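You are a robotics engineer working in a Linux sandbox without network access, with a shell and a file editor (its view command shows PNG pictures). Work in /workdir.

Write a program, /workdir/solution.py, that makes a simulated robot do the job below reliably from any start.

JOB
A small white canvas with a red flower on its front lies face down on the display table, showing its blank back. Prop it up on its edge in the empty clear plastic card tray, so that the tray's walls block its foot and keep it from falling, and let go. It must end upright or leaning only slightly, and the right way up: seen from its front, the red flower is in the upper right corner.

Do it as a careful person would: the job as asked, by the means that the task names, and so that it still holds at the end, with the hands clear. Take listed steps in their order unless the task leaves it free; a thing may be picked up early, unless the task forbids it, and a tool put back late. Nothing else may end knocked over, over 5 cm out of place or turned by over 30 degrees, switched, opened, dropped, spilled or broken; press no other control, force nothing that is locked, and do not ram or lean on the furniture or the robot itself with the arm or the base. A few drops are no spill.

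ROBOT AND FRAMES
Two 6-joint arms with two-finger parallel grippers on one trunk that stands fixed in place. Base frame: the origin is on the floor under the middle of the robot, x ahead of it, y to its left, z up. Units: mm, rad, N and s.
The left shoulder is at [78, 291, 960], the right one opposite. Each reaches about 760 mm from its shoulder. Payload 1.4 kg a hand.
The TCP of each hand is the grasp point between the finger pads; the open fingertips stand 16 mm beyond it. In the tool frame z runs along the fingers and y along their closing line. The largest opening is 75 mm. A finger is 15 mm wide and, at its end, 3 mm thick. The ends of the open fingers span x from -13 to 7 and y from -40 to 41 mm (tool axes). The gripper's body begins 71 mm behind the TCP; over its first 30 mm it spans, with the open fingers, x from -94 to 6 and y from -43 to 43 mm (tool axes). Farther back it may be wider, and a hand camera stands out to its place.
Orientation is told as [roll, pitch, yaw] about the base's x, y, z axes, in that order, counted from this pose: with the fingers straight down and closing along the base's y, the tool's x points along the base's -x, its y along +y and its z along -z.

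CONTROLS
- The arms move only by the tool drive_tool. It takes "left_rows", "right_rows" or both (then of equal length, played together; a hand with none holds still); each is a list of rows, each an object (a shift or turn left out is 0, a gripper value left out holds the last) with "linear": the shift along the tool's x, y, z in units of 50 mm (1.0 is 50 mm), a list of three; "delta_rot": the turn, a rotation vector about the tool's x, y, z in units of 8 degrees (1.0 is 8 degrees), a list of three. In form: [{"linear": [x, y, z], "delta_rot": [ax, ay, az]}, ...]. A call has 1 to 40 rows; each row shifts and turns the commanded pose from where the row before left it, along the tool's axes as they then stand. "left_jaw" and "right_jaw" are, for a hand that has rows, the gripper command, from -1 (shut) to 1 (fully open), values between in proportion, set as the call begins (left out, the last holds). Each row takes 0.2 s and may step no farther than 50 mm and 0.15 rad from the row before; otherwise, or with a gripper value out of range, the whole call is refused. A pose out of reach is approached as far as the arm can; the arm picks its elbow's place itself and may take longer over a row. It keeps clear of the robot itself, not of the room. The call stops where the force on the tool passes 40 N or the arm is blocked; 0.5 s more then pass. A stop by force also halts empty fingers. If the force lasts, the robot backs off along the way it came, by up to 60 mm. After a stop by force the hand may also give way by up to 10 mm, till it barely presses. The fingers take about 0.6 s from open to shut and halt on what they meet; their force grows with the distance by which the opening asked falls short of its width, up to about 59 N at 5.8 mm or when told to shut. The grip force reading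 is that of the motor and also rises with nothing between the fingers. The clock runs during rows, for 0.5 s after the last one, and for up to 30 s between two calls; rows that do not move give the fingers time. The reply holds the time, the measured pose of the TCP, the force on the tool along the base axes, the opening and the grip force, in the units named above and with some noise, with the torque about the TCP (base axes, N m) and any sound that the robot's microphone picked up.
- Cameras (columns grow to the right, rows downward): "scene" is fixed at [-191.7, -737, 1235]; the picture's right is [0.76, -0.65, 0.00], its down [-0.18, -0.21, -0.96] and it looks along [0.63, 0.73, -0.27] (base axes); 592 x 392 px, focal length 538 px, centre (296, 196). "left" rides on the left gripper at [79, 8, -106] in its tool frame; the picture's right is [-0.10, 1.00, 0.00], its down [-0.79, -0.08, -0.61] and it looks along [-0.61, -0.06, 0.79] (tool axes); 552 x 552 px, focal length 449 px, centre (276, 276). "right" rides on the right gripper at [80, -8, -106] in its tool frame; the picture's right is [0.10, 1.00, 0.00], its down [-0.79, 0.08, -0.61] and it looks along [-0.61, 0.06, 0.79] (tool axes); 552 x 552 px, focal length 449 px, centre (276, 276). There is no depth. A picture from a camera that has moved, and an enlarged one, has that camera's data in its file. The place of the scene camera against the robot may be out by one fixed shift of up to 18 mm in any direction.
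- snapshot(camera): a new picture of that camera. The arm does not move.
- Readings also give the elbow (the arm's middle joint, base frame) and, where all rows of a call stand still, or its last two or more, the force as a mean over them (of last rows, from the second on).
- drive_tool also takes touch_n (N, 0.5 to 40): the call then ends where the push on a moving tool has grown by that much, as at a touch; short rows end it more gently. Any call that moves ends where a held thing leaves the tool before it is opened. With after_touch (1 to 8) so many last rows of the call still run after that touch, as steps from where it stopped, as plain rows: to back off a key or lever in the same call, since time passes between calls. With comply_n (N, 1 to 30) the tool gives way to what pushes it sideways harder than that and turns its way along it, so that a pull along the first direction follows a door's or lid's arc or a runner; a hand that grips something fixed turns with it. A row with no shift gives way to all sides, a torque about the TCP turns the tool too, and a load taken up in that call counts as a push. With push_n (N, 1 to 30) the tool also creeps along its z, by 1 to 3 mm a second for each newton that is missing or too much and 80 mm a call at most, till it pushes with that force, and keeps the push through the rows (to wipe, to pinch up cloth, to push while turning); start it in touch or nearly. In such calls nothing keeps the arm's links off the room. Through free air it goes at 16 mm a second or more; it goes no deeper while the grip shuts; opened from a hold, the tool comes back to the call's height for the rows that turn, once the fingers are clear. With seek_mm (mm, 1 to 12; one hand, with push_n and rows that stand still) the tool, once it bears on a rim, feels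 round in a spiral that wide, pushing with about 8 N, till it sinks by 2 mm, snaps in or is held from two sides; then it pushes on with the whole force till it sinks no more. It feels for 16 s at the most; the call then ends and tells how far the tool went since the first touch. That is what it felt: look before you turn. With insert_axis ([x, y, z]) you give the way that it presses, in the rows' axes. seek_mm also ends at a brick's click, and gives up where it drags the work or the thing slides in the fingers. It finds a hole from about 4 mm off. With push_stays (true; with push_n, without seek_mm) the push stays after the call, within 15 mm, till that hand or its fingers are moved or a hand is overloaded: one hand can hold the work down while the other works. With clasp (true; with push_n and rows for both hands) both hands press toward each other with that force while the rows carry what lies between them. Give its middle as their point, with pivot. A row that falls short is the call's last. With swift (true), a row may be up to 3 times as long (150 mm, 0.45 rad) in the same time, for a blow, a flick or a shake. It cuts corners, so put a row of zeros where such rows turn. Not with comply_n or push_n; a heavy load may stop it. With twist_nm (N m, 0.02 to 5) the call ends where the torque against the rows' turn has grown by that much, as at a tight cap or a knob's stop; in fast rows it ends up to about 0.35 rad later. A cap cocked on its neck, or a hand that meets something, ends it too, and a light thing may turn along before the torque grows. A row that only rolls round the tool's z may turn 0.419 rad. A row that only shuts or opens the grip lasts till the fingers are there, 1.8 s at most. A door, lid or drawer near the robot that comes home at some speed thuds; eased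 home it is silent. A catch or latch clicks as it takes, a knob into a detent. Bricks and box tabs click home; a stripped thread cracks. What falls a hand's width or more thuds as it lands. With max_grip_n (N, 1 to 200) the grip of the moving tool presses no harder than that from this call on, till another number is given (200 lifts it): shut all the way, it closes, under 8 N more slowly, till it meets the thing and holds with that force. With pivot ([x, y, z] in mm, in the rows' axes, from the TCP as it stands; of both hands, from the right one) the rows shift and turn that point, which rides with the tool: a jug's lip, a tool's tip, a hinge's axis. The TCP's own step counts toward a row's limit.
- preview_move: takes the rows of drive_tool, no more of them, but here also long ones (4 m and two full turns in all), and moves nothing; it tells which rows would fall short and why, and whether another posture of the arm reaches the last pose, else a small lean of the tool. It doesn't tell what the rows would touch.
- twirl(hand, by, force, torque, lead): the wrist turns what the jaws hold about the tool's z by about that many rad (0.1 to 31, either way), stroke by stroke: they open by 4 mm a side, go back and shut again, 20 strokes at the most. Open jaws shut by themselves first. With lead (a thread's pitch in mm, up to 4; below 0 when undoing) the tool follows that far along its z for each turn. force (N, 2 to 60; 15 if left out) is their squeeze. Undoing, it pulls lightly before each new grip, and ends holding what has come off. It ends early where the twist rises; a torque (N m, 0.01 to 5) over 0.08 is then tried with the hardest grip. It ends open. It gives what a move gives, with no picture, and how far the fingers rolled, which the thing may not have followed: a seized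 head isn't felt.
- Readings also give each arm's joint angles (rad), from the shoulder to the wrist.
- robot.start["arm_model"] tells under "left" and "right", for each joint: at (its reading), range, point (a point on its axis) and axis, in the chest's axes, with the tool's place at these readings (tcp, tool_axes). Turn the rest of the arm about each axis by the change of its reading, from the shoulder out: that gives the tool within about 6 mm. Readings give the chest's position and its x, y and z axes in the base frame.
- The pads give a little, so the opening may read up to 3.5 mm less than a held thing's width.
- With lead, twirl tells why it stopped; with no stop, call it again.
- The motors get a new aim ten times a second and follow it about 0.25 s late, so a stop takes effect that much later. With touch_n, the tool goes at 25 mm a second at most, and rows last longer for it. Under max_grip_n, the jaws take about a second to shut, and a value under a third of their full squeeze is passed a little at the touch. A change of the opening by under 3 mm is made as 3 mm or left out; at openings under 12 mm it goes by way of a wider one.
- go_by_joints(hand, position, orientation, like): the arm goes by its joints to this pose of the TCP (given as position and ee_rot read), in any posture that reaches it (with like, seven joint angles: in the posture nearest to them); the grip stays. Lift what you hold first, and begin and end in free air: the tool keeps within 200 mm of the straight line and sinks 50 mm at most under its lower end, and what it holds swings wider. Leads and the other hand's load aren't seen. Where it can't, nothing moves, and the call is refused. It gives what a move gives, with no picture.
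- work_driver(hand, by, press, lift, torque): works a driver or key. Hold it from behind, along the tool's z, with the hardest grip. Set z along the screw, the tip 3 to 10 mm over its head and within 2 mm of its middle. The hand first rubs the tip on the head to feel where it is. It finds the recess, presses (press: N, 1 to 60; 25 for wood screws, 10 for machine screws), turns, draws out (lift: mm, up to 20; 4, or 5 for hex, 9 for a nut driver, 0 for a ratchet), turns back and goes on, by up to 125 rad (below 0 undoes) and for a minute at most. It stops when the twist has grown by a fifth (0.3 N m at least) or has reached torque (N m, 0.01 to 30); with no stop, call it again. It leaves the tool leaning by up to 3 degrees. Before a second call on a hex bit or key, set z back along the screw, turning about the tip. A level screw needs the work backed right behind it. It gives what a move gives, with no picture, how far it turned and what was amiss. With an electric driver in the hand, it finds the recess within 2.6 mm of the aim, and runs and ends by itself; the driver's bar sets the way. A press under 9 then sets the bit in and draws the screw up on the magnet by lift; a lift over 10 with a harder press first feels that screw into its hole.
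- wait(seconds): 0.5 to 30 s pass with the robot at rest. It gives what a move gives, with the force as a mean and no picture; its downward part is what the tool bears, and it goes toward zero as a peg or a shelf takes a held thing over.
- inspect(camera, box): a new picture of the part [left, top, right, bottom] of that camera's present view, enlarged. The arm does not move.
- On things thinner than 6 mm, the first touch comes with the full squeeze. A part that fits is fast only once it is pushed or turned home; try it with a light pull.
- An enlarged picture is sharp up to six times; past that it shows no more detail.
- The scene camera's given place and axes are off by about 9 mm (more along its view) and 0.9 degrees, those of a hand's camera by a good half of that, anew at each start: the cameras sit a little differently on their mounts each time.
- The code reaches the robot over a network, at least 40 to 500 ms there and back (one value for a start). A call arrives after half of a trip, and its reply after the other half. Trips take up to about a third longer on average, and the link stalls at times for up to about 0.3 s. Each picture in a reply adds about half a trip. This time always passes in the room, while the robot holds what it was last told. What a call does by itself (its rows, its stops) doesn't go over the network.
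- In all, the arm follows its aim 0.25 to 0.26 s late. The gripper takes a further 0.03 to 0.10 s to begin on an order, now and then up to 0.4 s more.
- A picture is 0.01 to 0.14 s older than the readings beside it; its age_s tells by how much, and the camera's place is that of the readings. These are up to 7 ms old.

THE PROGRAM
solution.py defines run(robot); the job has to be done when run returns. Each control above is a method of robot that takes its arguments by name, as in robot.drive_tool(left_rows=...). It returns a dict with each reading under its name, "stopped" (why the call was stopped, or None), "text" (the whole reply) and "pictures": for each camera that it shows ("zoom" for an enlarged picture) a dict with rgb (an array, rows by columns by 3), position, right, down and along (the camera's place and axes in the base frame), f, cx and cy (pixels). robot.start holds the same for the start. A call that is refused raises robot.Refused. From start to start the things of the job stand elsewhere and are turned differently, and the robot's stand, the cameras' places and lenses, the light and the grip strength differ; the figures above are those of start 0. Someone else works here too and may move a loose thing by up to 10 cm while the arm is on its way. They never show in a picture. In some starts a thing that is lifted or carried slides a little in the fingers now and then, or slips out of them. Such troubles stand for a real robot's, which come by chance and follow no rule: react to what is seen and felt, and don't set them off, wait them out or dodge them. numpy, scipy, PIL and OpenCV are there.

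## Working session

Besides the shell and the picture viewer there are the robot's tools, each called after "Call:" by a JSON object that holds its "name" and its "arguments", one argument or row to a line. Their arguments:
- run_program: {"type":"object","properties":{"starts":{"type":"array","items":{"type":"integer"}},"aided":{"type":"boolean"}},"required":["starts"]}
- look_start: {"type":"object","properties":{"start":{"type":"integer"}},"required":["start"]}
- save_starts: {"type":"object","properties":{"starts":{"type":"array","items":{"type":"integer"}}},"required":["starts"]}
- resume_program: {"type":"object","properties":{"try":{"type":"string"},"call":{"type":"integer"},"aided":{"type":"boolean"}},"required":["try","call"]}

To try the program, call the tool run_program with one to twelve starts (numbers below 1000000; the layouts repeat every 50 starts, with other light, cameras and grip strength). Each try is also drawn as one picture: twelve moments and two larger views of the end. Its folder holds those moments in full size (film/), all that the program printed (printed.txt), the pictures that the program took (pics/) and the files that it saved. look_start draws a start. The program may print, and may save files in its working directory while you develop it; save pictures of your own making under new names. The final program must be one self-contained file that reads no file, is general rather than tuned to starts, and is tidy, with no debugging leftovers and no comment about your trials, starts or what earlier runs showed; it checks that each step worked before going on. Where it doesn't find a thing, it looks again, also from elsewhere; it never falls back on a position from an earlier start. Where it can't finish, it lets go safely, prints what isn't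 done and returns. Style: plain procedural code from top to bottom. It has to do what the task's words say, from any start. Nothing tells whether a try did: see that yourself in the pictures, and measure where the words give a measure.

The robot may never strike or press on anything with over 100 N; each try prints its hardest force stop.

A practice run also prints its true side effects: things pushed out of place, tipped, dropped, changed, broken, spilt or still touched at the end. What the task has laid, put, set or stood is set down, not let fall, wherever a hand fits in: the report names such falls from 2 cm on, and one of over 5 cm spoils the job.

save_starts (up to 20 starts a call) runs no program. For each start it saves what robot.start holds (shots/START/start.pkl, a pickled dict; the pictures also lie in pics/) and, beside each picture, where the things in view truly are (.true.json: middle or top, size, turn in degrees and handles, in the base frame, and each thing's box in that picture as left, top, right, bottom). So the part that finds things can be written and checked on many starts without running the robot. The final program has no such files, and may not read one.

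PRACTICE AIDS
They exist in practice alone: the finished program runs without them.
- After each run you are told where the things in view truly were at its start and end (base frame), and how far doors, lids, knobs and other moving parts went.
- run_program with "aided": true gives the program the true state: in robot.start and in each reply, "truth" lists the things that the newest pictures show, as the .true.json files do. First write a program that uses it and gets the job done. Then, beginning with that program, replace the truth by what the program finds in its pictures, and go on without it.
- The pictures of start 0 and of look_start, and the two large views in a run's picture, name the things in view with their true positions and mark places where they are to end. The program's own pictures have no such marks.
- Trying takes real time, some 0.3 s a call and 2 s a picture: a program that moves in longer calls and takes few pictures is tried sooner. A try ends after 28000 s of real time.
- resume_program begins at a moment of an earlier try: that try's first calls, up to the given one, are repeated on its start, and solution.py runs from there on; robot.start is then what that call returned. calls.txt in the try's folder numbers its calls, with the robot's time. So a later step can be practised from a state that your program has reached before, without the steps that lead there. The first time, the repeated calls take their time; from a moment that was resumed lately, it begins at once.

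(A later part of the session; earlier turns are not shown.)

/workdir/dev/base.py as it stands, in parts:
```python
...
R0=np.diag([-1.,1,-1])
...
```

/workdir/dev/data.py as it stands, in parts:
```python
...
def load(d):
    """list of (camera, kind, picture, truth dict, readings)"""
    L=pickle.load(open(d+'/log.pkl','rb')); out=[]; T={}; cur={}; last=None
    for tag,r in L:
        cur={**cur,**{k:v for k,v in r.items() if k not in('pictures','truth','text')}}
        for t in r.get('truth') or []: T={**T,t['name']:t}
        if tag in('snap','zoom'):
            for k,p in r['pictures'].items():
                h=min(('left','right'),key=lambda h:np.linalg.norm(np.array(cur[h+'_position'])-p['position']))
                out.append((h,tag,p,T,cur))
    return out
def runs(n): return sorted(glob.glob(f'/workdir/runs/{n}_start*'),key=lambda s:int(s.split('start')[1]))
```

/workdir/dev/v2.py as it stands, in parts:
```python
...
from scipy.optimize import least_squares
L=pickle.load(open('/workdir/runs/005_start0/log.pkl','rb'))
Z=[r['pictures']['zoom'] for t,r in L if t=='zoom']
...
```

View /workdir/pics/m1.png

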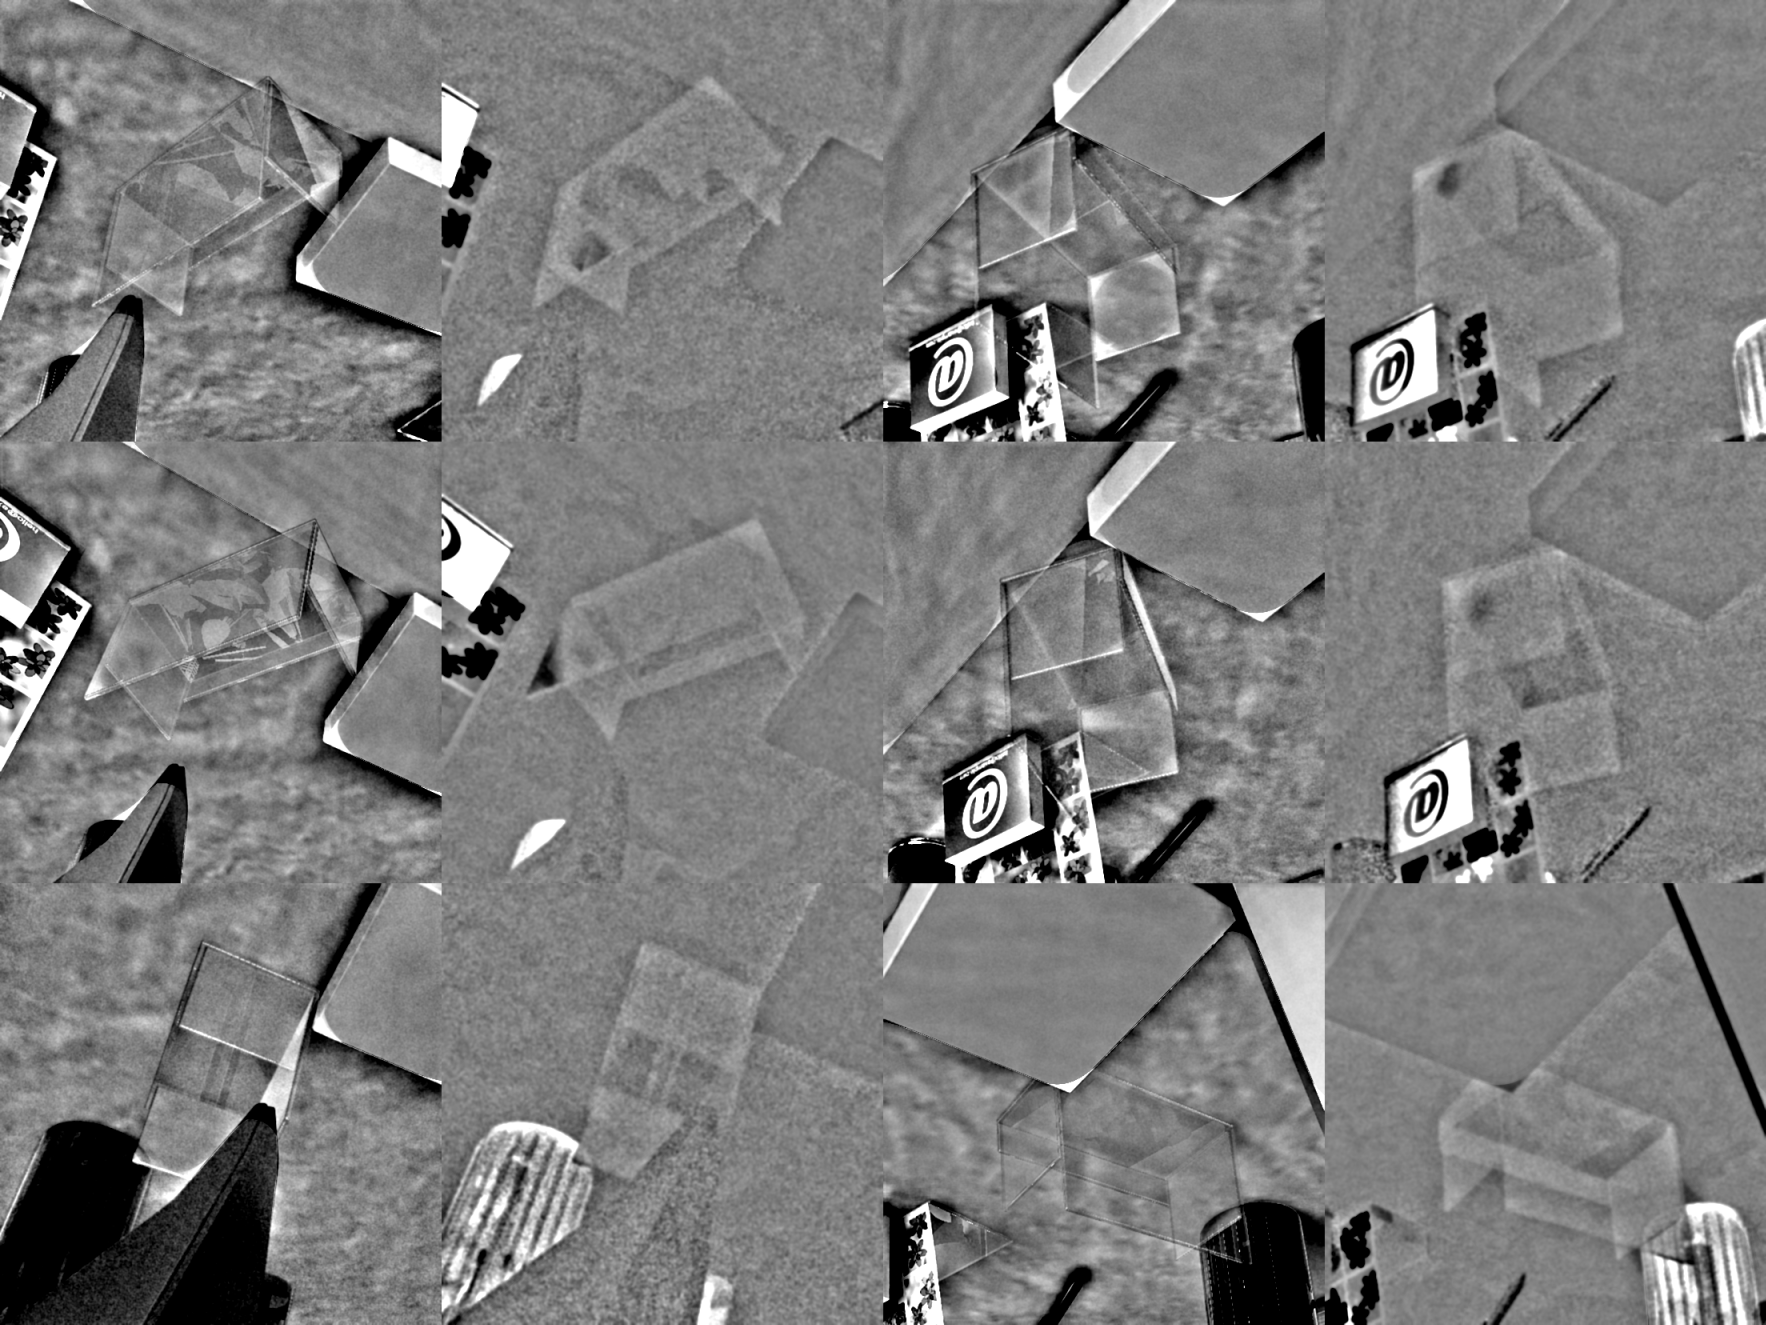

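```bash
cd /workdir && cat > dev/vis.py <<'EOF'
import itertools
import cv2
import numpy as np
from scipy.spatial.transform import Rotation

TABLE = 740.0
X, Y, Z = np.eye(3)
def turn(v): return Rotation.from_rotvec(v).as_matrix()
def turn_of(R): return Rotation.from_matrix(R).as_rotvec()
def about(axis, deg): return turn(np.radians(deg) * np.asarray(axis, float))

def edge_pieces(boxes, step):
    """rows: middle, half-length vector, two face normals"""
    out = []
    for lo, hi in np.array(boxes, float):
        for k in range(3):
            i, j = (k + 1) % 3, (k + 2) % 3
            n = int(round((hi[k] - lo[k]) / step))
            for si, sj, m in itertools.product((-1, 1), (-1, 1), range(n)):
                p = (lo + hi) / 2
                p[i] += si * (hi[i] - lo[i]) / 2
                p[j] += sj * (hi[j] - lo[j]) / 2
                p[k] = lo[k] + (m + 0.5) / n * (hi[k] - lo[k])
                out.append([p, np.eye(3)[k] * (hi[k] - lo[k]) / n / 2, si * np.eye(3)[i], sj * np.eye(3)[j]])
    return np.array(out)

# canvas frame: x along the width, y out of the front, z to the top
CBOX = [[(-54, -12.5, -61), (54, 8.5, 61)]]
TBOX = [[(-60, -31, 0), (60, 31, 2)], [(-60, 28, 0), (60, 31, 90)], [(-60, -31, 0), (60, -28, 21)],
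        [(-60, -31, 0), (-57, 31, 59)], [(57, -31, 0), (60, 31, 59)]]
CANVAS = edge_pieces(CBOX, 14)
TRAY = edge_pieces(TBOX, 14)

def project(pic, P):
    d = P - pic['position']
    z = np.maximum(d @ pic['along'], 1.0)
    return np.stack([pic['cx'] + pic['f'] * (d @ pic['right']) / z, pic['cy'] + pic['f'] * (d @ pic['down']) / z], -1)

def sample(img, uv):
    shape = uv.shape[:-1]
    m = (uv - 0.5).reshape(-1, shape[-1], 2).astype(np.float32)
    return cv2.remap(img, m, None, cv2.INTER_LINEAR, borderMode=cv2.BORDER_REPLICATE).reshape(shape + img.shape[2:])

def channels(pic):
    r, g, b = np.log(pic['rgb'].astype(np.float32) + 10).transpose(2, 0, 1)
    return np.dstack([(r + g + b) / 3, g - 0.75 * r - 0.25 * b, r - b])

def seen_pieces(pic, model, R, t, inner):
    mid, half, n1, n2 = (model @ R.T).transpose(1, 0, 2)
    mid = mid + t
    ray = mid - pic['position']
    ray /= np.linalg.norm(ray, axis=1, keepdims=True)
    f1, f2 = (n1 * ray).sum(1) < 0, (n2 * ray).sum(1) < 0
    out = np.cross(half, ray)
    length = np.linalg.norm(out, axis=1)
    out *= (np.sign((out * (n1 + n2)).sum(1)) / (length + 1e-9))[:, None]
    keep = ((f1 | f2) if inner else (f1 != f2)) & (length > 2)
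    return mid[keep], half[keep], out[keep], (f1 != f2)[keep]

def search(pic, model, feature, cap, turns, spots, gap=5.0, best=6):
    """contrast across the outline for every turn at every spot"""
    centre = spots.mean(0)
    px = pic['f'] / np.linalg.norm(centre - pic['position'])
    img = cv2.GaussianBlur(feature, (0, 0), 0.4 * gap * px)
    score = []
    for R in turns:
        mid, half, out, _ = seen_pieces(pic, model, R, centre, False)
        P = spots[:, None] + (mid - centre)
        a, b = project(pic, P - gap * out), project(pic, P + gap * out)
        ok = ((b > 0) & (b < img.shape[::-1])).all(-1)
        score.append((np.clip((sample(img, a) - sample(img, b)) / cap, -1, 1) * ok).mean(1))
    score = np.array(score)
    found = []
    for _ in range(best):
        k, i = np.unravel_index(score.argmax(), score.shape)
        found.append((turns[k], spots[i], score[k, i]))
        alike = np.einsum('kij,ij->k', np.array(turns), turns[k]) > 1 + 2 * np.cos(np.radians(20))
        score[np.ix_(alike, np.linalg.norm(spots - spots[i], axis=1) < 20)] = -1
    return found

def edge_profiles(pic, img, model, R, t, reach, solid):
    mid, half, out, rim = seen_pieces(pic, model, R, t, solid)
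    uv = project(pic, mid)
    keep = ((uv > 4) & (uv < np.array(img.shape[1::-1]) - 4)).all(1)
    mid, half, out, rim = mid[keep], half[keep], out[keep], rim[keep]
    offs = np.arange(-reach - 1, reach + 1.01, STEP)
    P = mid[:, None, None] + offs[:, None, None] * out[:, None, None] + np.linspace(-0.9, 0.9, 16)[:, None] * half[:, None, None]
    strip = sample(img, project(pic, P)).mean(2)
    g = strip[:, :-2] - strip[:, 2:]
    return mid, out, offs[1:-1], g, rim
STEP = 0.35

def evidence(g, solid):
    if solid:
        e = np.sqrt((g[..., 0] / 0.006) ** 2 + (g[..., 2] / 0.006) ** 2 + (g[..., 1] / 0.006) ** 2)
    else:
        e = np.sqrt((g[..., 0] / 0.005) ** 2 + np.clip(g[..., 1] / 0.002, 0, 3) ** 2)
    peak = np.zeros_like(e)
    peak[:, 1:-1] = (e[:, 1:-1] >= e[:, :-2]) & (e[:, 1:-1] > e[:, 2:])
    return e, peak

def refine(pic, img, model, R0, t0, sig, solid, start=None, spreads=(4, 2.5, 1.5, 1, 0.7, 0.5), dbg=None):
    R, t = start or (R0, t0)
    prior = np.diag(1 / np.array(sig, float) ** 2)
    for s in spreads:
        mid, out, offs, g, rim = edge_profiles(pic, img, model, R, t, 3 * s + 1, solid)
        if len(mid) < 8: return R, t, 0.0
        e, peak = evidence(g, solid)
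        w0 = peak * np.minimum(e, CAP[solid]) ** 2 / CAP[solid] ** 2
        a, b, c = np.roll(e, 1, 1), e, np.roll(e, -1, 1)
        where = offs + STEP * np.clip(0.5 * (a - c) / np.minimum(a - 2 * b + c, -1e-6), -0.5, 0.5)
        J = np.hstack([out, np.radians(np.cross(mid - t, out))])
        now = np.r_[t - t0, np.degrees(turn_of(R @ R0.T))]
        d = np.zeros(6)
        for _ in range(6):
            w = w0 * np.exp(-0.5 * ((where - (J @ d)[:, None]) / s) ** 2)
            tot = w.sum(1)
            aim = (w * where).sum(1) / (tot + 1e-9)
            wt = tot / (tot + 0.15)
            H = (J.T * wt) @ J / s ** 2
            d = np.linalg.solve(H + prior, J.T @ (wt * aim) / s ** 2 - prior @ now)
        R, t = turn(np.radians(d[3:])) @ R, t + d[:3]
    if dbg is not None: dbg.update(mid=mid, out=out, aim=aim, wt=wt, res=aim - J @ d, H=H, rim=rim)
    return R, t, float(wt.mean())
CAP = {True: 10., False: 5.}

def prep(pic, t):
    px = pic['f'] / np.linalg.norm(t - pic['position'])
    return cv2.GaussianBlur(channels(pic), (0, 0), max(0.6, 0.3 * px))

FLAT = about(X, -90)   # face down, top to the left
def grid(c, half, step):
    g = np.arange(-half, half + 0.1, step)
    return c + np.stack(np.meshgrid(g, g, [0.]), -1).reshape(-1, 3)

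def draw(pic, model, R, t, solid, im=None, col=(255, 0, 0), k=1):
    if im is None: im = cv2.resize(pic['rgb'], None, fx=k, fy=k)
    mid, half, out, rim = seen_pieces(pic, model, R, t, solid)
    for a, b in zip(project(pic, mid - .4 * half), project(pic, mid + .4 * half)):
        cv2.line(im, tuple(((a * k - .5) * 16).astype(int)), tuple(((b * k - .5) * 16).astype(int)), col, 1, cv2.LINE_AA, 4)
    return im
def arr(pic): return {k: np.array(v) if k != 'file' else v for k, v in pic.items()}
EOF
cat > dev/t1.py <<'EOF'
from vis import *; from data import *; import time,sys
np.set_printoptions(precision=1,suppress=True,linewidth=200)
print(FLAT@Z,FLAT@Y)
ims=[]
for d in runs('011'):
    D=load(d); o=d[-7:]
    for i in (0,1):
        h,tag,p,T,cur=D[i]; p=arr(p); C=np.array(T['red flower canvas']['centre'])
        t0=time.time(); ch=channels(p)
        F=search(p,CANVAS,ch[...,0]+0.5*ch[...,2],0.25,[about(Z,a)@FLAT for a in range(-90,90,8)],grid(np.array([660,0,752.5]),220,6),gap=7,best=4)
        img=prep(p,C)
        G=[refine(p,img,CANVAS,R,t,[50,50,25,4,4,30],True)+(s,) for R,t,s in F]
        R,t,q,s=max(G,key=lambda g:g[2]+g[3])
        o+=f' | {t-C} {np.degrees(turn_of(R@FLAT.T))} q{q:.2f} s{s:.2f} 2nd {max([g[2]+g[3] for g in G if np.linalg.norm(g[1]-t)>30]+[0]):.2f} {time.time()-t0:.1f}s'
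    print(o)
EOF
cd dev && python3 t1.py
```

```text
[0. 1. 0.] [ 0.  0. -1.]
_start1 | [ -6.1   4.6 -14.4] [0.5 3.7 1.4] q0.84 s0.66 2nd 1.28 0.4s | [ 7.2  8.8 -1.6] [ 0.2 -0.2  1.3] q0.84 s0.96 2nd 1.25 0.4s
_start2 | [ -1.9 -18.    9.2] [-2.6  1.  -1.3] q0.85 s1.00 2nd 1.44 0.4s | [-6.  -2.3 -5.6] [-1.4  1.4  1.4] q0.86 s0.94 2nd 1.43 0.4s
_start3 | [-13.2   5.2 -17.5] [0.6 3.7 0. ] q0.83 s0.74 2nd 1.21 0.4s | [10.1  2.6 -2.6] [ 0.4 -0.   1.3] q0.84 s1.00 2nd 0.93 0.4s
_start4 | [  7.  -25.1  15.4] [-2.4 -1.6 -1.8] q0.84 s0.99 2nd 1.52 0.4s | [-10.1   1.8   2. ] [0.8 1.9 1.1] q0.86 s0.99 2nd 1.40 0.4s
_start5 | [  1.4 -16.6   0.6] [-3.4  1.9  1.2] q0.84 s0.96 2nd 0.00 0.4s | [ 9.6 12.4 16.6] [ 0.7 -2.9  0.9] q0.85 s0.96 2nd 1.21 0.4s
_start7 | [-2.6 -7.1  9.5] [-2.   0.3  0.6] q0.85 s0.93 2nd 0.86 0.4s | [17.5 16.   4.9] [ 2.4 -1.4 -0.1] q0.86 s1.00 2nd 0.85 0.4s
start11 | [ 3.9 16.3  2.4] [0.8 0.3 0.9] q0.81 s0.97 2nd 1.05 0.4s | [ 4.8  6.5 -2.4] [-0.4  1.2  3.6] q0.84 s0.99 2nd 1.27 0.4s
start16 | [ 14.5 -28.   15.8] [-4.8 -0.7  2.2] q0.86 s0.71 2nd 1.10 0.4s | [-1.6 -3.8 -1.2] [ 0.9  1.9 -0.2] q0.86 s1.00 2nd 1.40 0.4s
start21 | [-9.  -1.6 -0.1] [-2.2  3.1  2. ] q0.86 s0.97 2nd 1.15 0.4s | [18.2 -1.   7.8] [ 2.1 -0.4 -3.8] q0.85 s0.99 2nd 0.00 0.4s
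start25 | [ -8.1   8.6 -17.1] [ 2.8  4.8 -2.2] q0.85 s0.81 2nd 1.34 0.4s | [ 5.1 -6.9  1.9] [-0.7 -0.7  1.2] q0.86 s0.98 2nd 1.64 0.4s
start33 | [ 14.9 -17.6  17.1] [-3.9 -0.2  1.9] q0.82 s0.98 2nd 0.00 0.4s | [-1.1 -2.9 -6.3] [ 0.3  2.1 -0.2] q0.86 s0.98 2nd 1.36 0.4s
start37 | [13.7 -3.7  7.5] [ 0.2 -1.2 -1.5] q0.85 s0.99 2nd 1.49 0.4s | [  2.7  -7.2 -11.6] [-0.8  3.4  0.1] q0.85 s0.91 2nd 1.25 0.4s
```

```bash
cd /workdir && cat > dev/t2.py <<'EOF'
from vis import *; from data import *; import time,sys,pickle
np.set_printoptions(precision=1,suppress=True,linewidth=200)
ims=[];OUT=[]
for d in runs('011'):
    D=load(d); o=d[-7:]
    for i,j in ((1,2),(0,3),(4,5)):
        h,tag,p,T,cur=D[i]; p=arr(p); C=np.array(T['red flower canvas']['centre']); pz=arr(D[j][2])
        ch=channels(p)
        F=search(p,CANVAS,ch[...,0]+0.5*ch[...,2],0.25,[about(Z,a)@FLAT for a in range(-16,17,8)],grid(np.r_[C[:2],752.5],60,6),gap=7,best=2)
        img=prep(p,C)
        G=[refine(p,img,CANVAS,R,t,[50,50,25,4,4,30],True)+(s,) for R,t,s in F]
        R,t,q,s=max(G,key=lambda g:g[2]+g[3])
        # level the camera so the canvas is at its true place
        Q=about(Z,T['red flower canvas']['yaw']-180)@FLAT@R.T
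        for pp in (p,pz):
            pp['position']=np.r_[C[:2],752.5]+Q@(pp['position']-t)
            for k in('right','down','along'): pp[k]=Q@pp[k]
        tt=T['right card tray']; Tt=np.r_[tt['top'][:2],740.]; Rt=about(Z,tt['yaw'])
        t0=time.time()
        F=search(p,TRAY,channels(p)[...,1],0.012,[about(Z,a) for a in range(0,360,8)],grid(np.array([660,-80,740.]),160,5),gap=4,best=6)
        t1=time.time()-t0
        img=prep(pz,Tt)
        G=[refine(pz,img,TRAY,R,t,[30,30,5,1.5,1.5,30],False)+(s,) for R,t,s in F]
        R,t,q,s=max(G,key=lambda g:g[2]+g[3])
        OUT.append((p,pz,R,t,Rt,Tt))
        o+=f' |{t-Tt}{np.degrees(turn_of(R@Rt.T))} q{q:.2f} s{s:.2f} 2nd {max([g[2]+g[3] for g in G if np.linalg.norm(g[1]-t)>10 or np.linalg.norm(turn_of(g[0]@R.T))>.2]+[0]):.2f}'
    print(o)
pickle.dump(OUT,open('/tmp/tray.pkl','wb'))
EOF
cd dev && python3 t2.py
```

```text
Traceback (most recent call last):
  File "/workdir/dev/t2.py", line 23, in <module>
    G=[refine(pz,img,TRAY,R,t,[30,30,5,1.5,1.5,30],False)+(s,) for R,t,s in F]
       ~~~~~~^^^^^^^^^^^^^^^^^^^^^^^^^^^^^^^^^^^^^^^^^^^^
  File "/workdir/dev/vis.py", line 106, in refine
    mid, out, offs, g, rim = edge_profiles(pic, img, model, R, t, 3 * s + 1, solid)
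                             ~~~~~~~~~~~~~^^^^^^^^^^^^^^^^^^^^^^^^^^^^^^^^^^^^^^^^^
  File "/workdir/dev/vis.py", line 88, in edge_profiles
    strip = sample(img, project(pic, P)).mean(2)
            ~~~~~~^^^^^^^^^^^^^^^^^^^^^^
  File "/workdir/dev/vis.py", line 42, in sample
    return cv2.remap(img, m, None, cv2.INTER_LINEAR, borderMode=cv2.BORDER_REPLICATE).reshape(shape + img.shape[2:])
           ~~~~~~~~~^^^^^^^^^^^^^^^^^^^^^^^^^^^^^^^^^^^^^^^^^^^^^^^^^^^^^^^^^^^^^^^^^
cv2.error: OpenCV(4.12.0) /io/opencv/modules/imgproc/src/imgwarp.cpp:1703: error: (-215:Assertion failed) !_map1.empty() in function 'remap'
```

```bash
cd /workdir/dev && python3 - <<'EOF'
s=open('vis.py').read()
s=s.replace("""    m = (uv - 0.5).reshape(-1, shape[-1], 2).astype(np.float32)
""","""    if not uv.size: return np.zeros(shape + img.shape[2:])
    m = (uv - 0.5).reshape(len(uv), -1, 2).astype(np.float32)
""")
open('vis.py','w').write(s)
EOF
python3 t2.py
```

```text
_start1 |[  69.  -147.3   -0.4][  1.3   0.1 -15. ] q0.83 s0.43 2nd 1.26 |[ 5.2 -4.1 -4. ][-1.3 -2.3  0.2] q0.72 s0.60 2nd 1.13 |[ 10.9 -10.2  -9.2][ 0.8 -2.   1.5] q0.75 s0.66 2nd 1.17
_start2 |[ 2.7  1.  -1.9][ 0.2 -1.  -0.9] q0.78 s0.55 2nd 1.31 |[ 8.  -4.6 -6. ][-1.8 -2.  -0.1] q0.75 s0.52 2nd 1.23 |[ 11.7 -10.9  -8.5][ 0.4 -2.5  0.7] q0.70 s0.50 2nd 1.18
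_start3 |[ 4.2 -0.5 -4.1][-0.2 -3.7 -0.4] q0.76 s0.40 2nd 0.65 |[ 3.6 -8.6 -5.6][-0.5 -1.7  0.1] q0.69 s0.54 2nd 1.01 |[ 7.9 -8.6 -7.2][-0.2 -2.8  2. ] q0.69 s0.60 2nd 1.06
_start4 |[ 2.4 -0.8 -0.5][-0.  -1.3 -0.5] q0.79 s0.50 2nd 1.14 |[ 6.8 -6.2 -5.1][-1.3 -1.5 -1. ] q0.76 s0.52 2nd 1.11 |[ 9.4 -7.5 -3.1][-0.7 -1.3 -0.2] q0.76 s0.55 2nd 1.18
_start5 |[-0.3 -1.   2.3][-0.3 -2.3  0. ] q0.79 s0.59 2nd 1.18 |[ 5.2 -5.7 -7. ][-0.4 -0.8  0.1] q0.69 s0.55 2nd 0.94 |[ 13.8 -18.1 -13.3][-1.7 -0.4  0. ] q0.65 s0.53 2nd 0.99
_start7 |[ 3.2 -0.1 -4.5][-0.3 -1.7 -1.8] q0.79 s0.57 2nd 1.14 |[ 6.9 -7.7 -7. ][-2.2 -2.2  0. ] q0.76 s0.43 2nd 1.12 |[ 6.2 -6.  -4.9][-1.8 -0.8  0.1] q0.77 s0.40 2nd 1.14
start11 |[ 2.1  0.1 -1. ][ 0.5 -1.9  0.8] q0.70 s0.55 2nd 1.05 |[  9.7 -11.4  -9.2][-1.  -2.3  0.1] q0.66 s0.51 2nd 0.99 |[  9.6 -11.6  -8.6][-1.6 -1.7 -1.1] q0.69 s0.65 2nd 1.09
start16 |[ 7.2  1.6 -4.3][-0.6 -2.1 -0.8] q0.76 s0.46 2nd 1.14 |[ 4.7 -4.7 -3. ][-1.5 -2.8  0.7] q0.72 s0.56 2nd 1.13 |[ 7.5  2.9 -2.7][ 2.1  0.2 -0.7] q0.58 s0.50 2nd 0.99
start21 |[-0.  -0.1  1.3][-0.3 -1.1 -0.3] q0.71 s0.55 2nd 1.01 |[ 5.7 -5.1 -3.1][-2.  -1.5 -0.6] q0.79 s0.45 2nd 1.13 |[-3.8 -2.9  6.3][-2.5  1.3 -2. ] q0.80 s0.51 2nd 1.17
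start25 |[ 6.  -0.7 -2.9][-0.4 -2.4 -0.9] q0.77 s0.48 2nd 0.63 |[14.5 -7.3 -9.3][-0.5 -2.5  0.2] q0.68 s0.34 2nd 0.91 |[  8.8 -13.3  -8.3][-0.9 -1.1  1.1] q0.73 s0.48 2nd 0.93
start33 |[-0.9 -1.3  1.8][ -2.2   0.4 179.3] q0.78 s0.38 2nd 1.13 |[10.4 -8.7 -6.1][-1.2 -2.3  1. ] q0.72 s0.45 2nd 1.10 |[ 0.5 -4.3  6.7][-7.1  0.5 -0.9] q0.72 s0.42 2nd 1.00
start37 |[ 2.7 -1.3  0.6][ 0.9 -1.6 -0.7] q0.78 s0.51 2nd 1.11 |[11.8 -8.3 -8.5][-0.5 -2.9  0.6] q0.74 s0.48 2nd 0.99 |[ 14.7 -12.9 -11. ][ 1.6 -3.8  3.6] q0.72 s0.44 2nd 1.02
```

```bash
cd /workdir/dev && cat > v5.py <<'EOF'
from vis import *; import pickle,sys
OUT=pickle.load(open('/tmp/tray.pkl','rb'))
def enh(pz):
    y=channels(pz)[...,0]; y=cv2.GaussianBlur(y,(0,0),.6); b=cv2.medianBlur(np.clip((y-3)*90,0,255).astype(np.uint8),41)/90.+3
    return cv2.cvtColor(np.clip(128+700*(y-cv2.GaussianBlur(b,(0,0),3)),0,255).astype(np.uint8),cv2.COLOR_GRAY2RGB)
if __name__=='__main__':
  ims=[]
  for i in map(int,sys.argv[1:]):
    p,pz,R,t,Rt,Tt=OUT[i]; k=2.4
    im=cv2.resize(enh(pz),None,fx=k,fy=k,interpolation=cv2.INTER_CUBIC)
    im=draw(pz,TRAY,R,t,False,im,k=k); u=np.clip((project(pz,t+[0,0,40])*k).astype(int),430,int(552*k)-430)
    ims.append(im[u[1]-430:u[1]+430,u[0]-430:u[0]+430])
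  cv2.imwrite('../pics/m1.png',np.vstack([np.hstack(ims[:2]),np.hstack(ims[2:])])[...,::-1])
EOF
python3 v5.py 1 5 12 29
```

```text
(no output)
```

View /workdir/pics/m1.png

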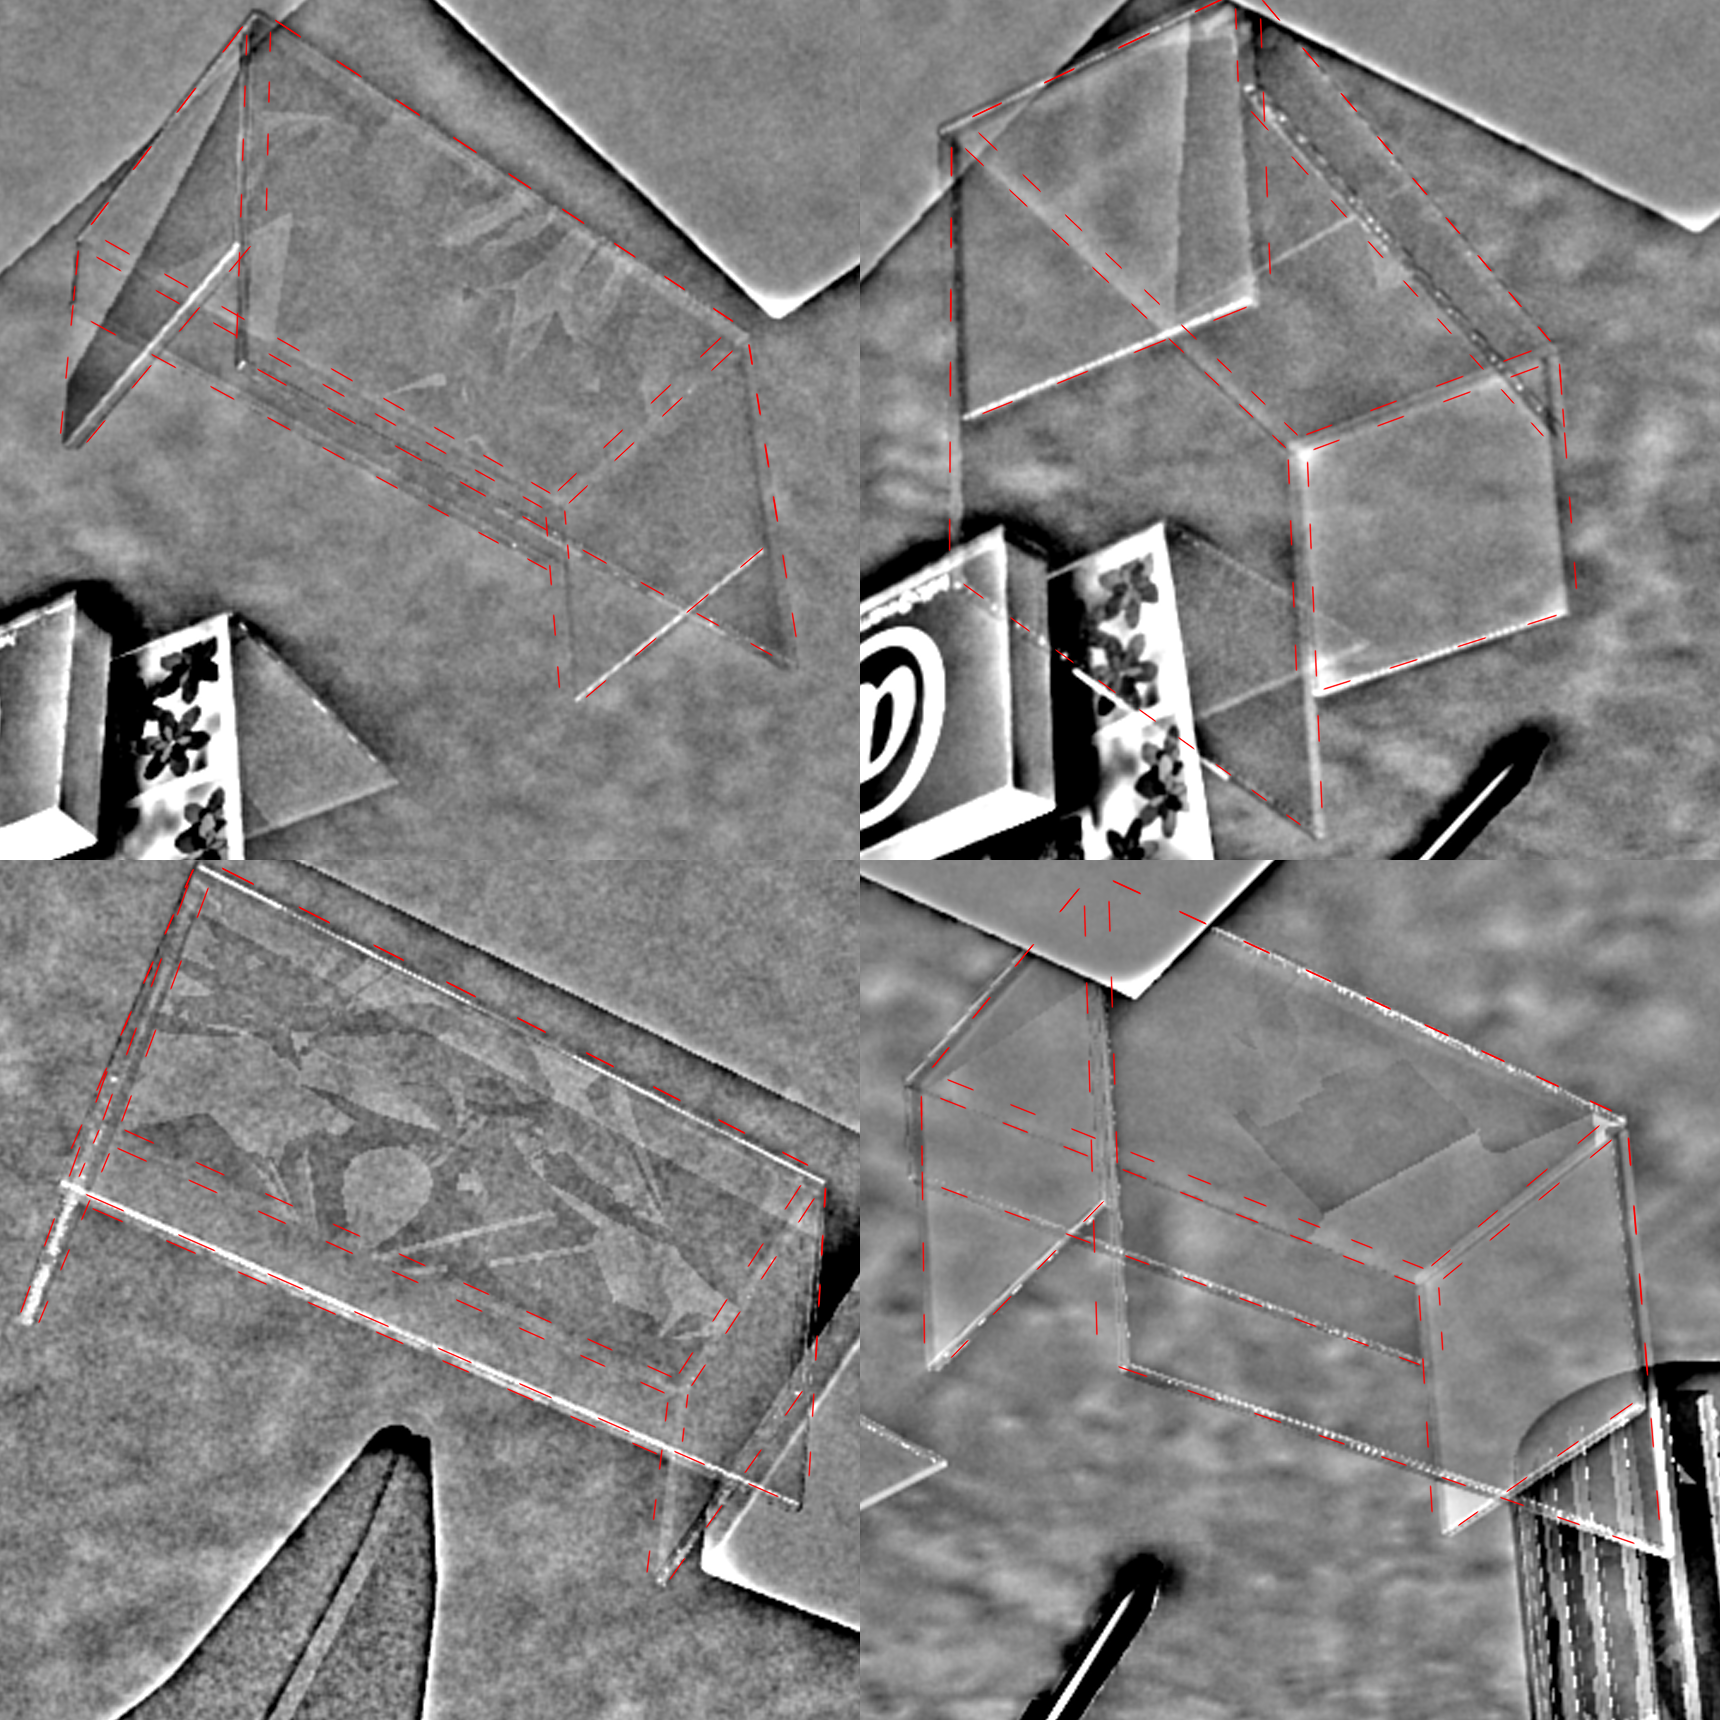

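```bash
cd /workdir/dev && cat > t3.py <<'EOF'
from vis import *; import pickle,vis
np.set_printoptions(precision=2,suppress=True,linewidth=200)
OUT=[o for o in pickle.load(open('/tmp/tray.pkl','rb')) if np.linalg.norm(o[3]-o[5])<30]
IM=[prep(o[1],o[5]) for o in OUT]
def boxes(th,he,hl,hb,ye,xe,zf,xl):
    return [[(-60,-31,0),(60,31,zf)],[(-60,31-th,0),(60,31,hb)],[(-xl,-31,0),(xl,-31+th,hl)],[(-xe,-ye,0),(-xe+th,ye,he)],[(xe-th,-ye,0),(xe,ye,he)]]
def ev(v):
    M=edge_pieces(boxes(*v),14); q=[];E=[]
    for (p,pz,R,t,Rt,Tt),img in zip(OUT,IM):
        R,t,s=refine(pz,img,M,Rt,Tt,[30,30,8,1.5,1.5,30],False,spreads=(2.5,1.5,1,.7,.5,.4,.3))
        q.append(s);E.append(np.r_[t-Tt,np.degrees(turn_of(R@Rt.T))])
    return np.mean(q),np.median(E,0),np.std(E,0)
v=np.array([2,59,21,90,29,60,2,60.])
best=ev(v);print(best)
for rnd,st in enumerate((1,.5)):
  for k in range(len(v)):
    for sg in (1,-1):
        while True:
            w=v.copy();w[k]+=sg*st*(.5 if k in(0,6) else 1);r=ev(w)
            if r[0]>best[0]: v,best=w,r
            else: break
  print(v,best)
EOF
time python3 t3.py
```

```text
(np.float64(0.6740340933386753), array([ 6.06, -4.69, -4.28, -0.37, -1.56,  0.02]), array([4.55, 4.98, 4.94, 1.47, 1.11, 0.93]))
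[-0.5 60.  21.  90.  29.  60.   0.5 60. ] (np.float64(0.7234966147611802), array([ 6.52, -4.01, -6.24, -0.35, -0.84, -0.15]), array([4.79, 4.69, 4.95, 1.54, 1.07, 0.84]))
[-0.5 60.  21.  90.5 29.  60.   0.5 60. ] (np.float64(0.7236492024651507), array([ 8.58, -5.43, -6.71, -0.27, -0.88, -0.07]), array([4.62, 4.69, 4.87, 1.56, 1.03, 0.84]))
real	0m38.977s
user	0m36.112s
sys	0m3.038s
```

```bash
cd /workdir/dev && cat > t4.py <<'EOF'
from vis import *; from data import *; from v5 import enh
np.set_printoptions(precision=2,suppress=True,linewidth=200)
D=load('/workdir/runs/005_start0'); ims=[]
TB=[[(-60,-31,0),(60,31,2)],[(-60,29,0),(60,31,90)],[(-60,-31,0),(60,-29,21)],[(-60,-29,0),(-58,29,60)],[(58,-29,0),(60,29,60)]]
M=edge_pieces(TB,14)
import vis
sp=vis.seen_pieces; vis.seen_pieces=lambda pic,m,R,t,i: sp(pic,m,R,t,True)
for i in (1,5):
    pz=arr(D[i][2]); Tt=np.array([629,-49,740.]);Rt=about(Z,13)
    img=prep(pz,Tt)
    R,t,s=search(pz,TRAY,channels(pz)[...,1],0.012,[Rt],grid(Tt,30,2),gap=3,best=1)[0]
    R,t,s=refine(pz,img,M,R,t,[30,30,15,3,3,30],False,spreads=(4,2.5,1.5,1,1,.7,.5,.4,.3))
    print(t-Tt,np.degrees(turn_of(R@Rt.T)),s)
    k=6; im=cv2.resize(enh(pz),None,fx=k,fy=k,interpolation=cv2.INTER_CUBIC); im=draw(pz,M,R,t,True,im,k=k); im=cv2.copyMakeBorder(im,200,200,200,200,0)
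    for c in [(-60,-30,0),(-60,30,0),(-60,-30,21),(-60,-30,60),(-60,30,60),(-60,30,90),(60,30,90),(60,30,60),(60,-30,60),(60,-30,21)]:
        u=(project(pz,t+R@c)*k).astype(int)+200; ims.append(im[u[1]-170:u[1]+170,u[0]-170:u[0]+170])
cv2.imwrite('../pics/m1.png',np.vstack([np.hstack(ims[i:i+5]) for i in range(0,20,5)])[...,::-1])
EOF
python3 t4.py
```

```text
[ 7.37 -0.98 -6.18] [ 0.48 -1.47  0.09] 0.8107933634723404
[11.24 -0.01 -4.61] [ 0.26 -1.33  0.54] 0.7332198095990826
```

View /workdir/pics/m1.png

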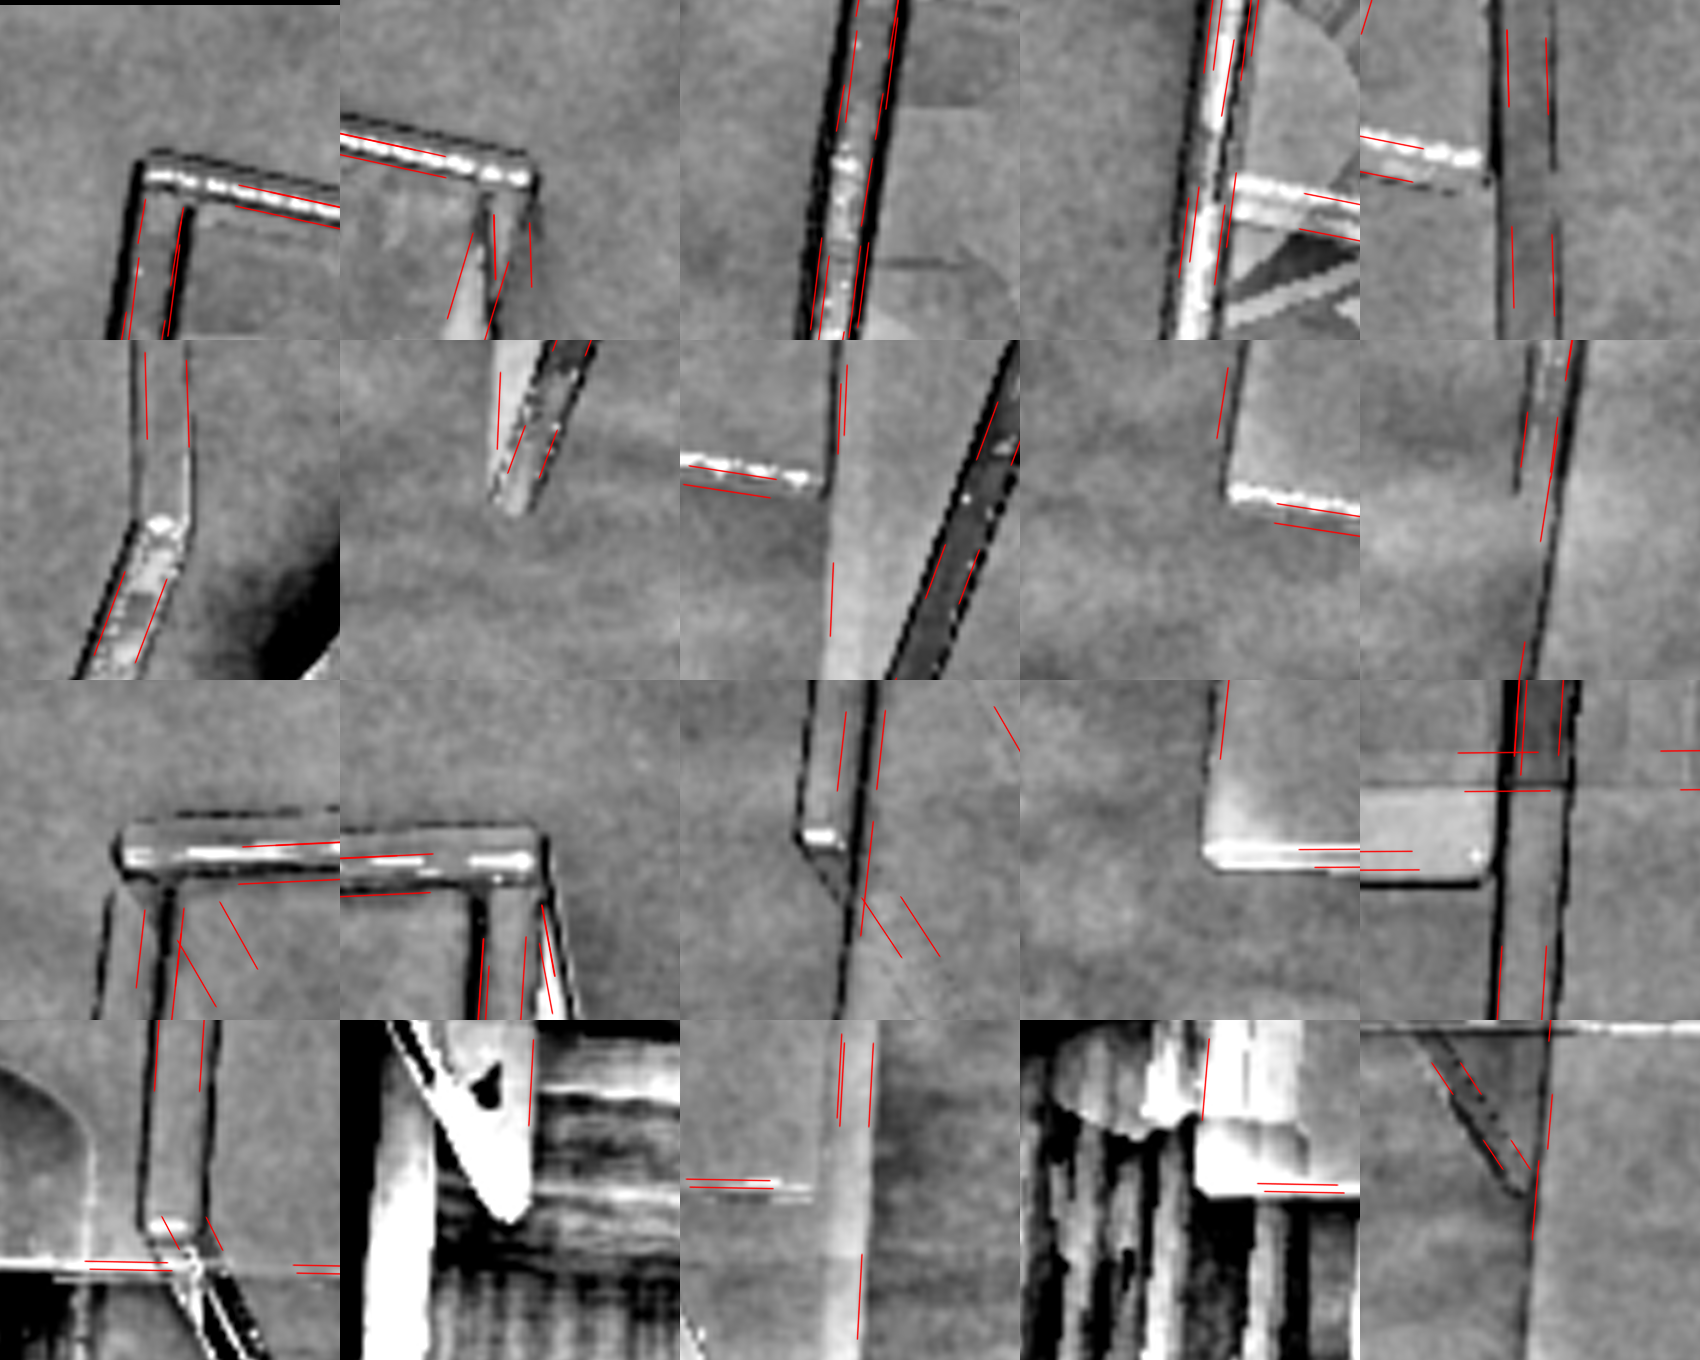

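```bash
cd /workdir/dev && cat > t5.py <<'EOF'
from vis import *; from data import *; from v5 import enh
np.set_printoptions(precision=2,suppress=True,linewidth=200)
def fitc(p,C,M):
    ch=channels(p)
    F=search(p,M,ch[...,0]+0.5*ch[...,2],0.25,[FLAT],grid(np.r_[C[:2],752.5],50,4),gap=7,best=1)
    R,t,s=F[0]; img=prep(p,C); dbg={}
    return refine(p,img,M,R,t,[50,50,25,4,4,30],True,spreads=(4,4,2.5,1.5,1,.7,.5,.4),dbg=dbg)+(dbg,)
PS=[]
for d in runs('011'):
    D=load(d)
    for i in (0,1,4): PS.append((arr(D[i][2]),np.array(D[i][3]['red flower canvas']['centre'])))
D=load('/workdir/runs/009_start0'); PS.append((arr(D[0][2]),np.array([592,81,752.])))
for w,hh,th in [(108,122,21),(108,122,22),(108,122,20),(108,122,19),(107,122,21),(109,122,21),(108,121,21),(108,123,21)]:
    M=edge_pieces([[(-w/2,-12.5,-hh/2),(w/2,-12.5+th,hh/2)]],14); q=[];E=[];rs=[]
    for p,C in PS:
        R,t,s,dbg=fitc(p,C,M); q.append(s); ray=(C-p['position'])/np.linalg.norm(C-p['position'])
        E.append(np.r_[(t-C)@ray,np.degrees(turn_of(R@FLAT.T))]); rs.append(np.sqrt((dbg['wt']*dbg['res']**2).sum()/dbg['wt'].sum()))
    print(w,hh,th,round(np.mean(q),3),round(np.mean(rs),3),np.median(E,0))
ims=[]
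for p,C in (PS[-1],PS[2],PS[8]):
    R,t,s,dbg=fitc(p,C,CANVAS); k=8
    im=cv2.resize(p['rgb'],None,fx=k,fy=k,interpolation=cv2.INTER_CUBIC); im=draw(p,CANVAS,R,t,True,im,k=k); im=cv2.copyMakeBorder(im,400,400,400,400,0)
    for c in [(-54,0,-61),(-54,0,61),(54,0,61),(54,0,-61)]:
        u=(project(p,t+R@c)*k).astype(int)+400; ims.append(im[u[1]-190:u[1]+190,u[0]-190:u[0]+190])
cv2.imwrite('../pics/m1.png',np.vstack([np.hstack(ims[i:i+4]) for i in range(0,12,4)])[...,::-1])
EOF
python3 t5.py
```

```text
108 122 21 0.842 0.178 [ 1.18 -0.35  0.04  0.22]
108 122 22 0.846 0.144 [ 1.88 -0.26  0.04  0.56]
108 122 20 0.821 0.248 [ 0.31 -0.53  0.32  0.61]
108 122 19 0.78 0.227 [-0.93 -0.54  0.56  0.16]
107 122 21 0.84 0.192 [-0.48 -0.3  -0.09  0.36]
109 122 21 0.841 0.179 [ 2.8  -0.17  0.55  0.33]
108 121 21 0.844 0.169 [-0.55 -0.16  0.49  0.27]
108 123 21 0.837 0.205 [ 2.94 -0.34 -0.02  0.21]Traceback (most recent call last):
  File "/workdir/dev/t5.py", line 25, in <module>
    cv2.imwrite('../pics/m1.png',np.vstack([np.hstack(ims[i:i+4]) for i in range(0,12,4)])[...,::-1])
                                            ~~~~~~~~~^^^^^^^^^^^^
    return _nx.concatenate(arrs, 1, dtype=dtype, casting=casting)
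           ~~~~~~~~~~~~~~~^^^^^^^^^^^^^^^^^^^^^^^^^^^^^^^^^^^^^^^
ValueError: all the input array dimensions except for the concatenation axis must match exactly, but along dimension 0, the array at index 0 has size 380 and the array at index 2 has size 0
```

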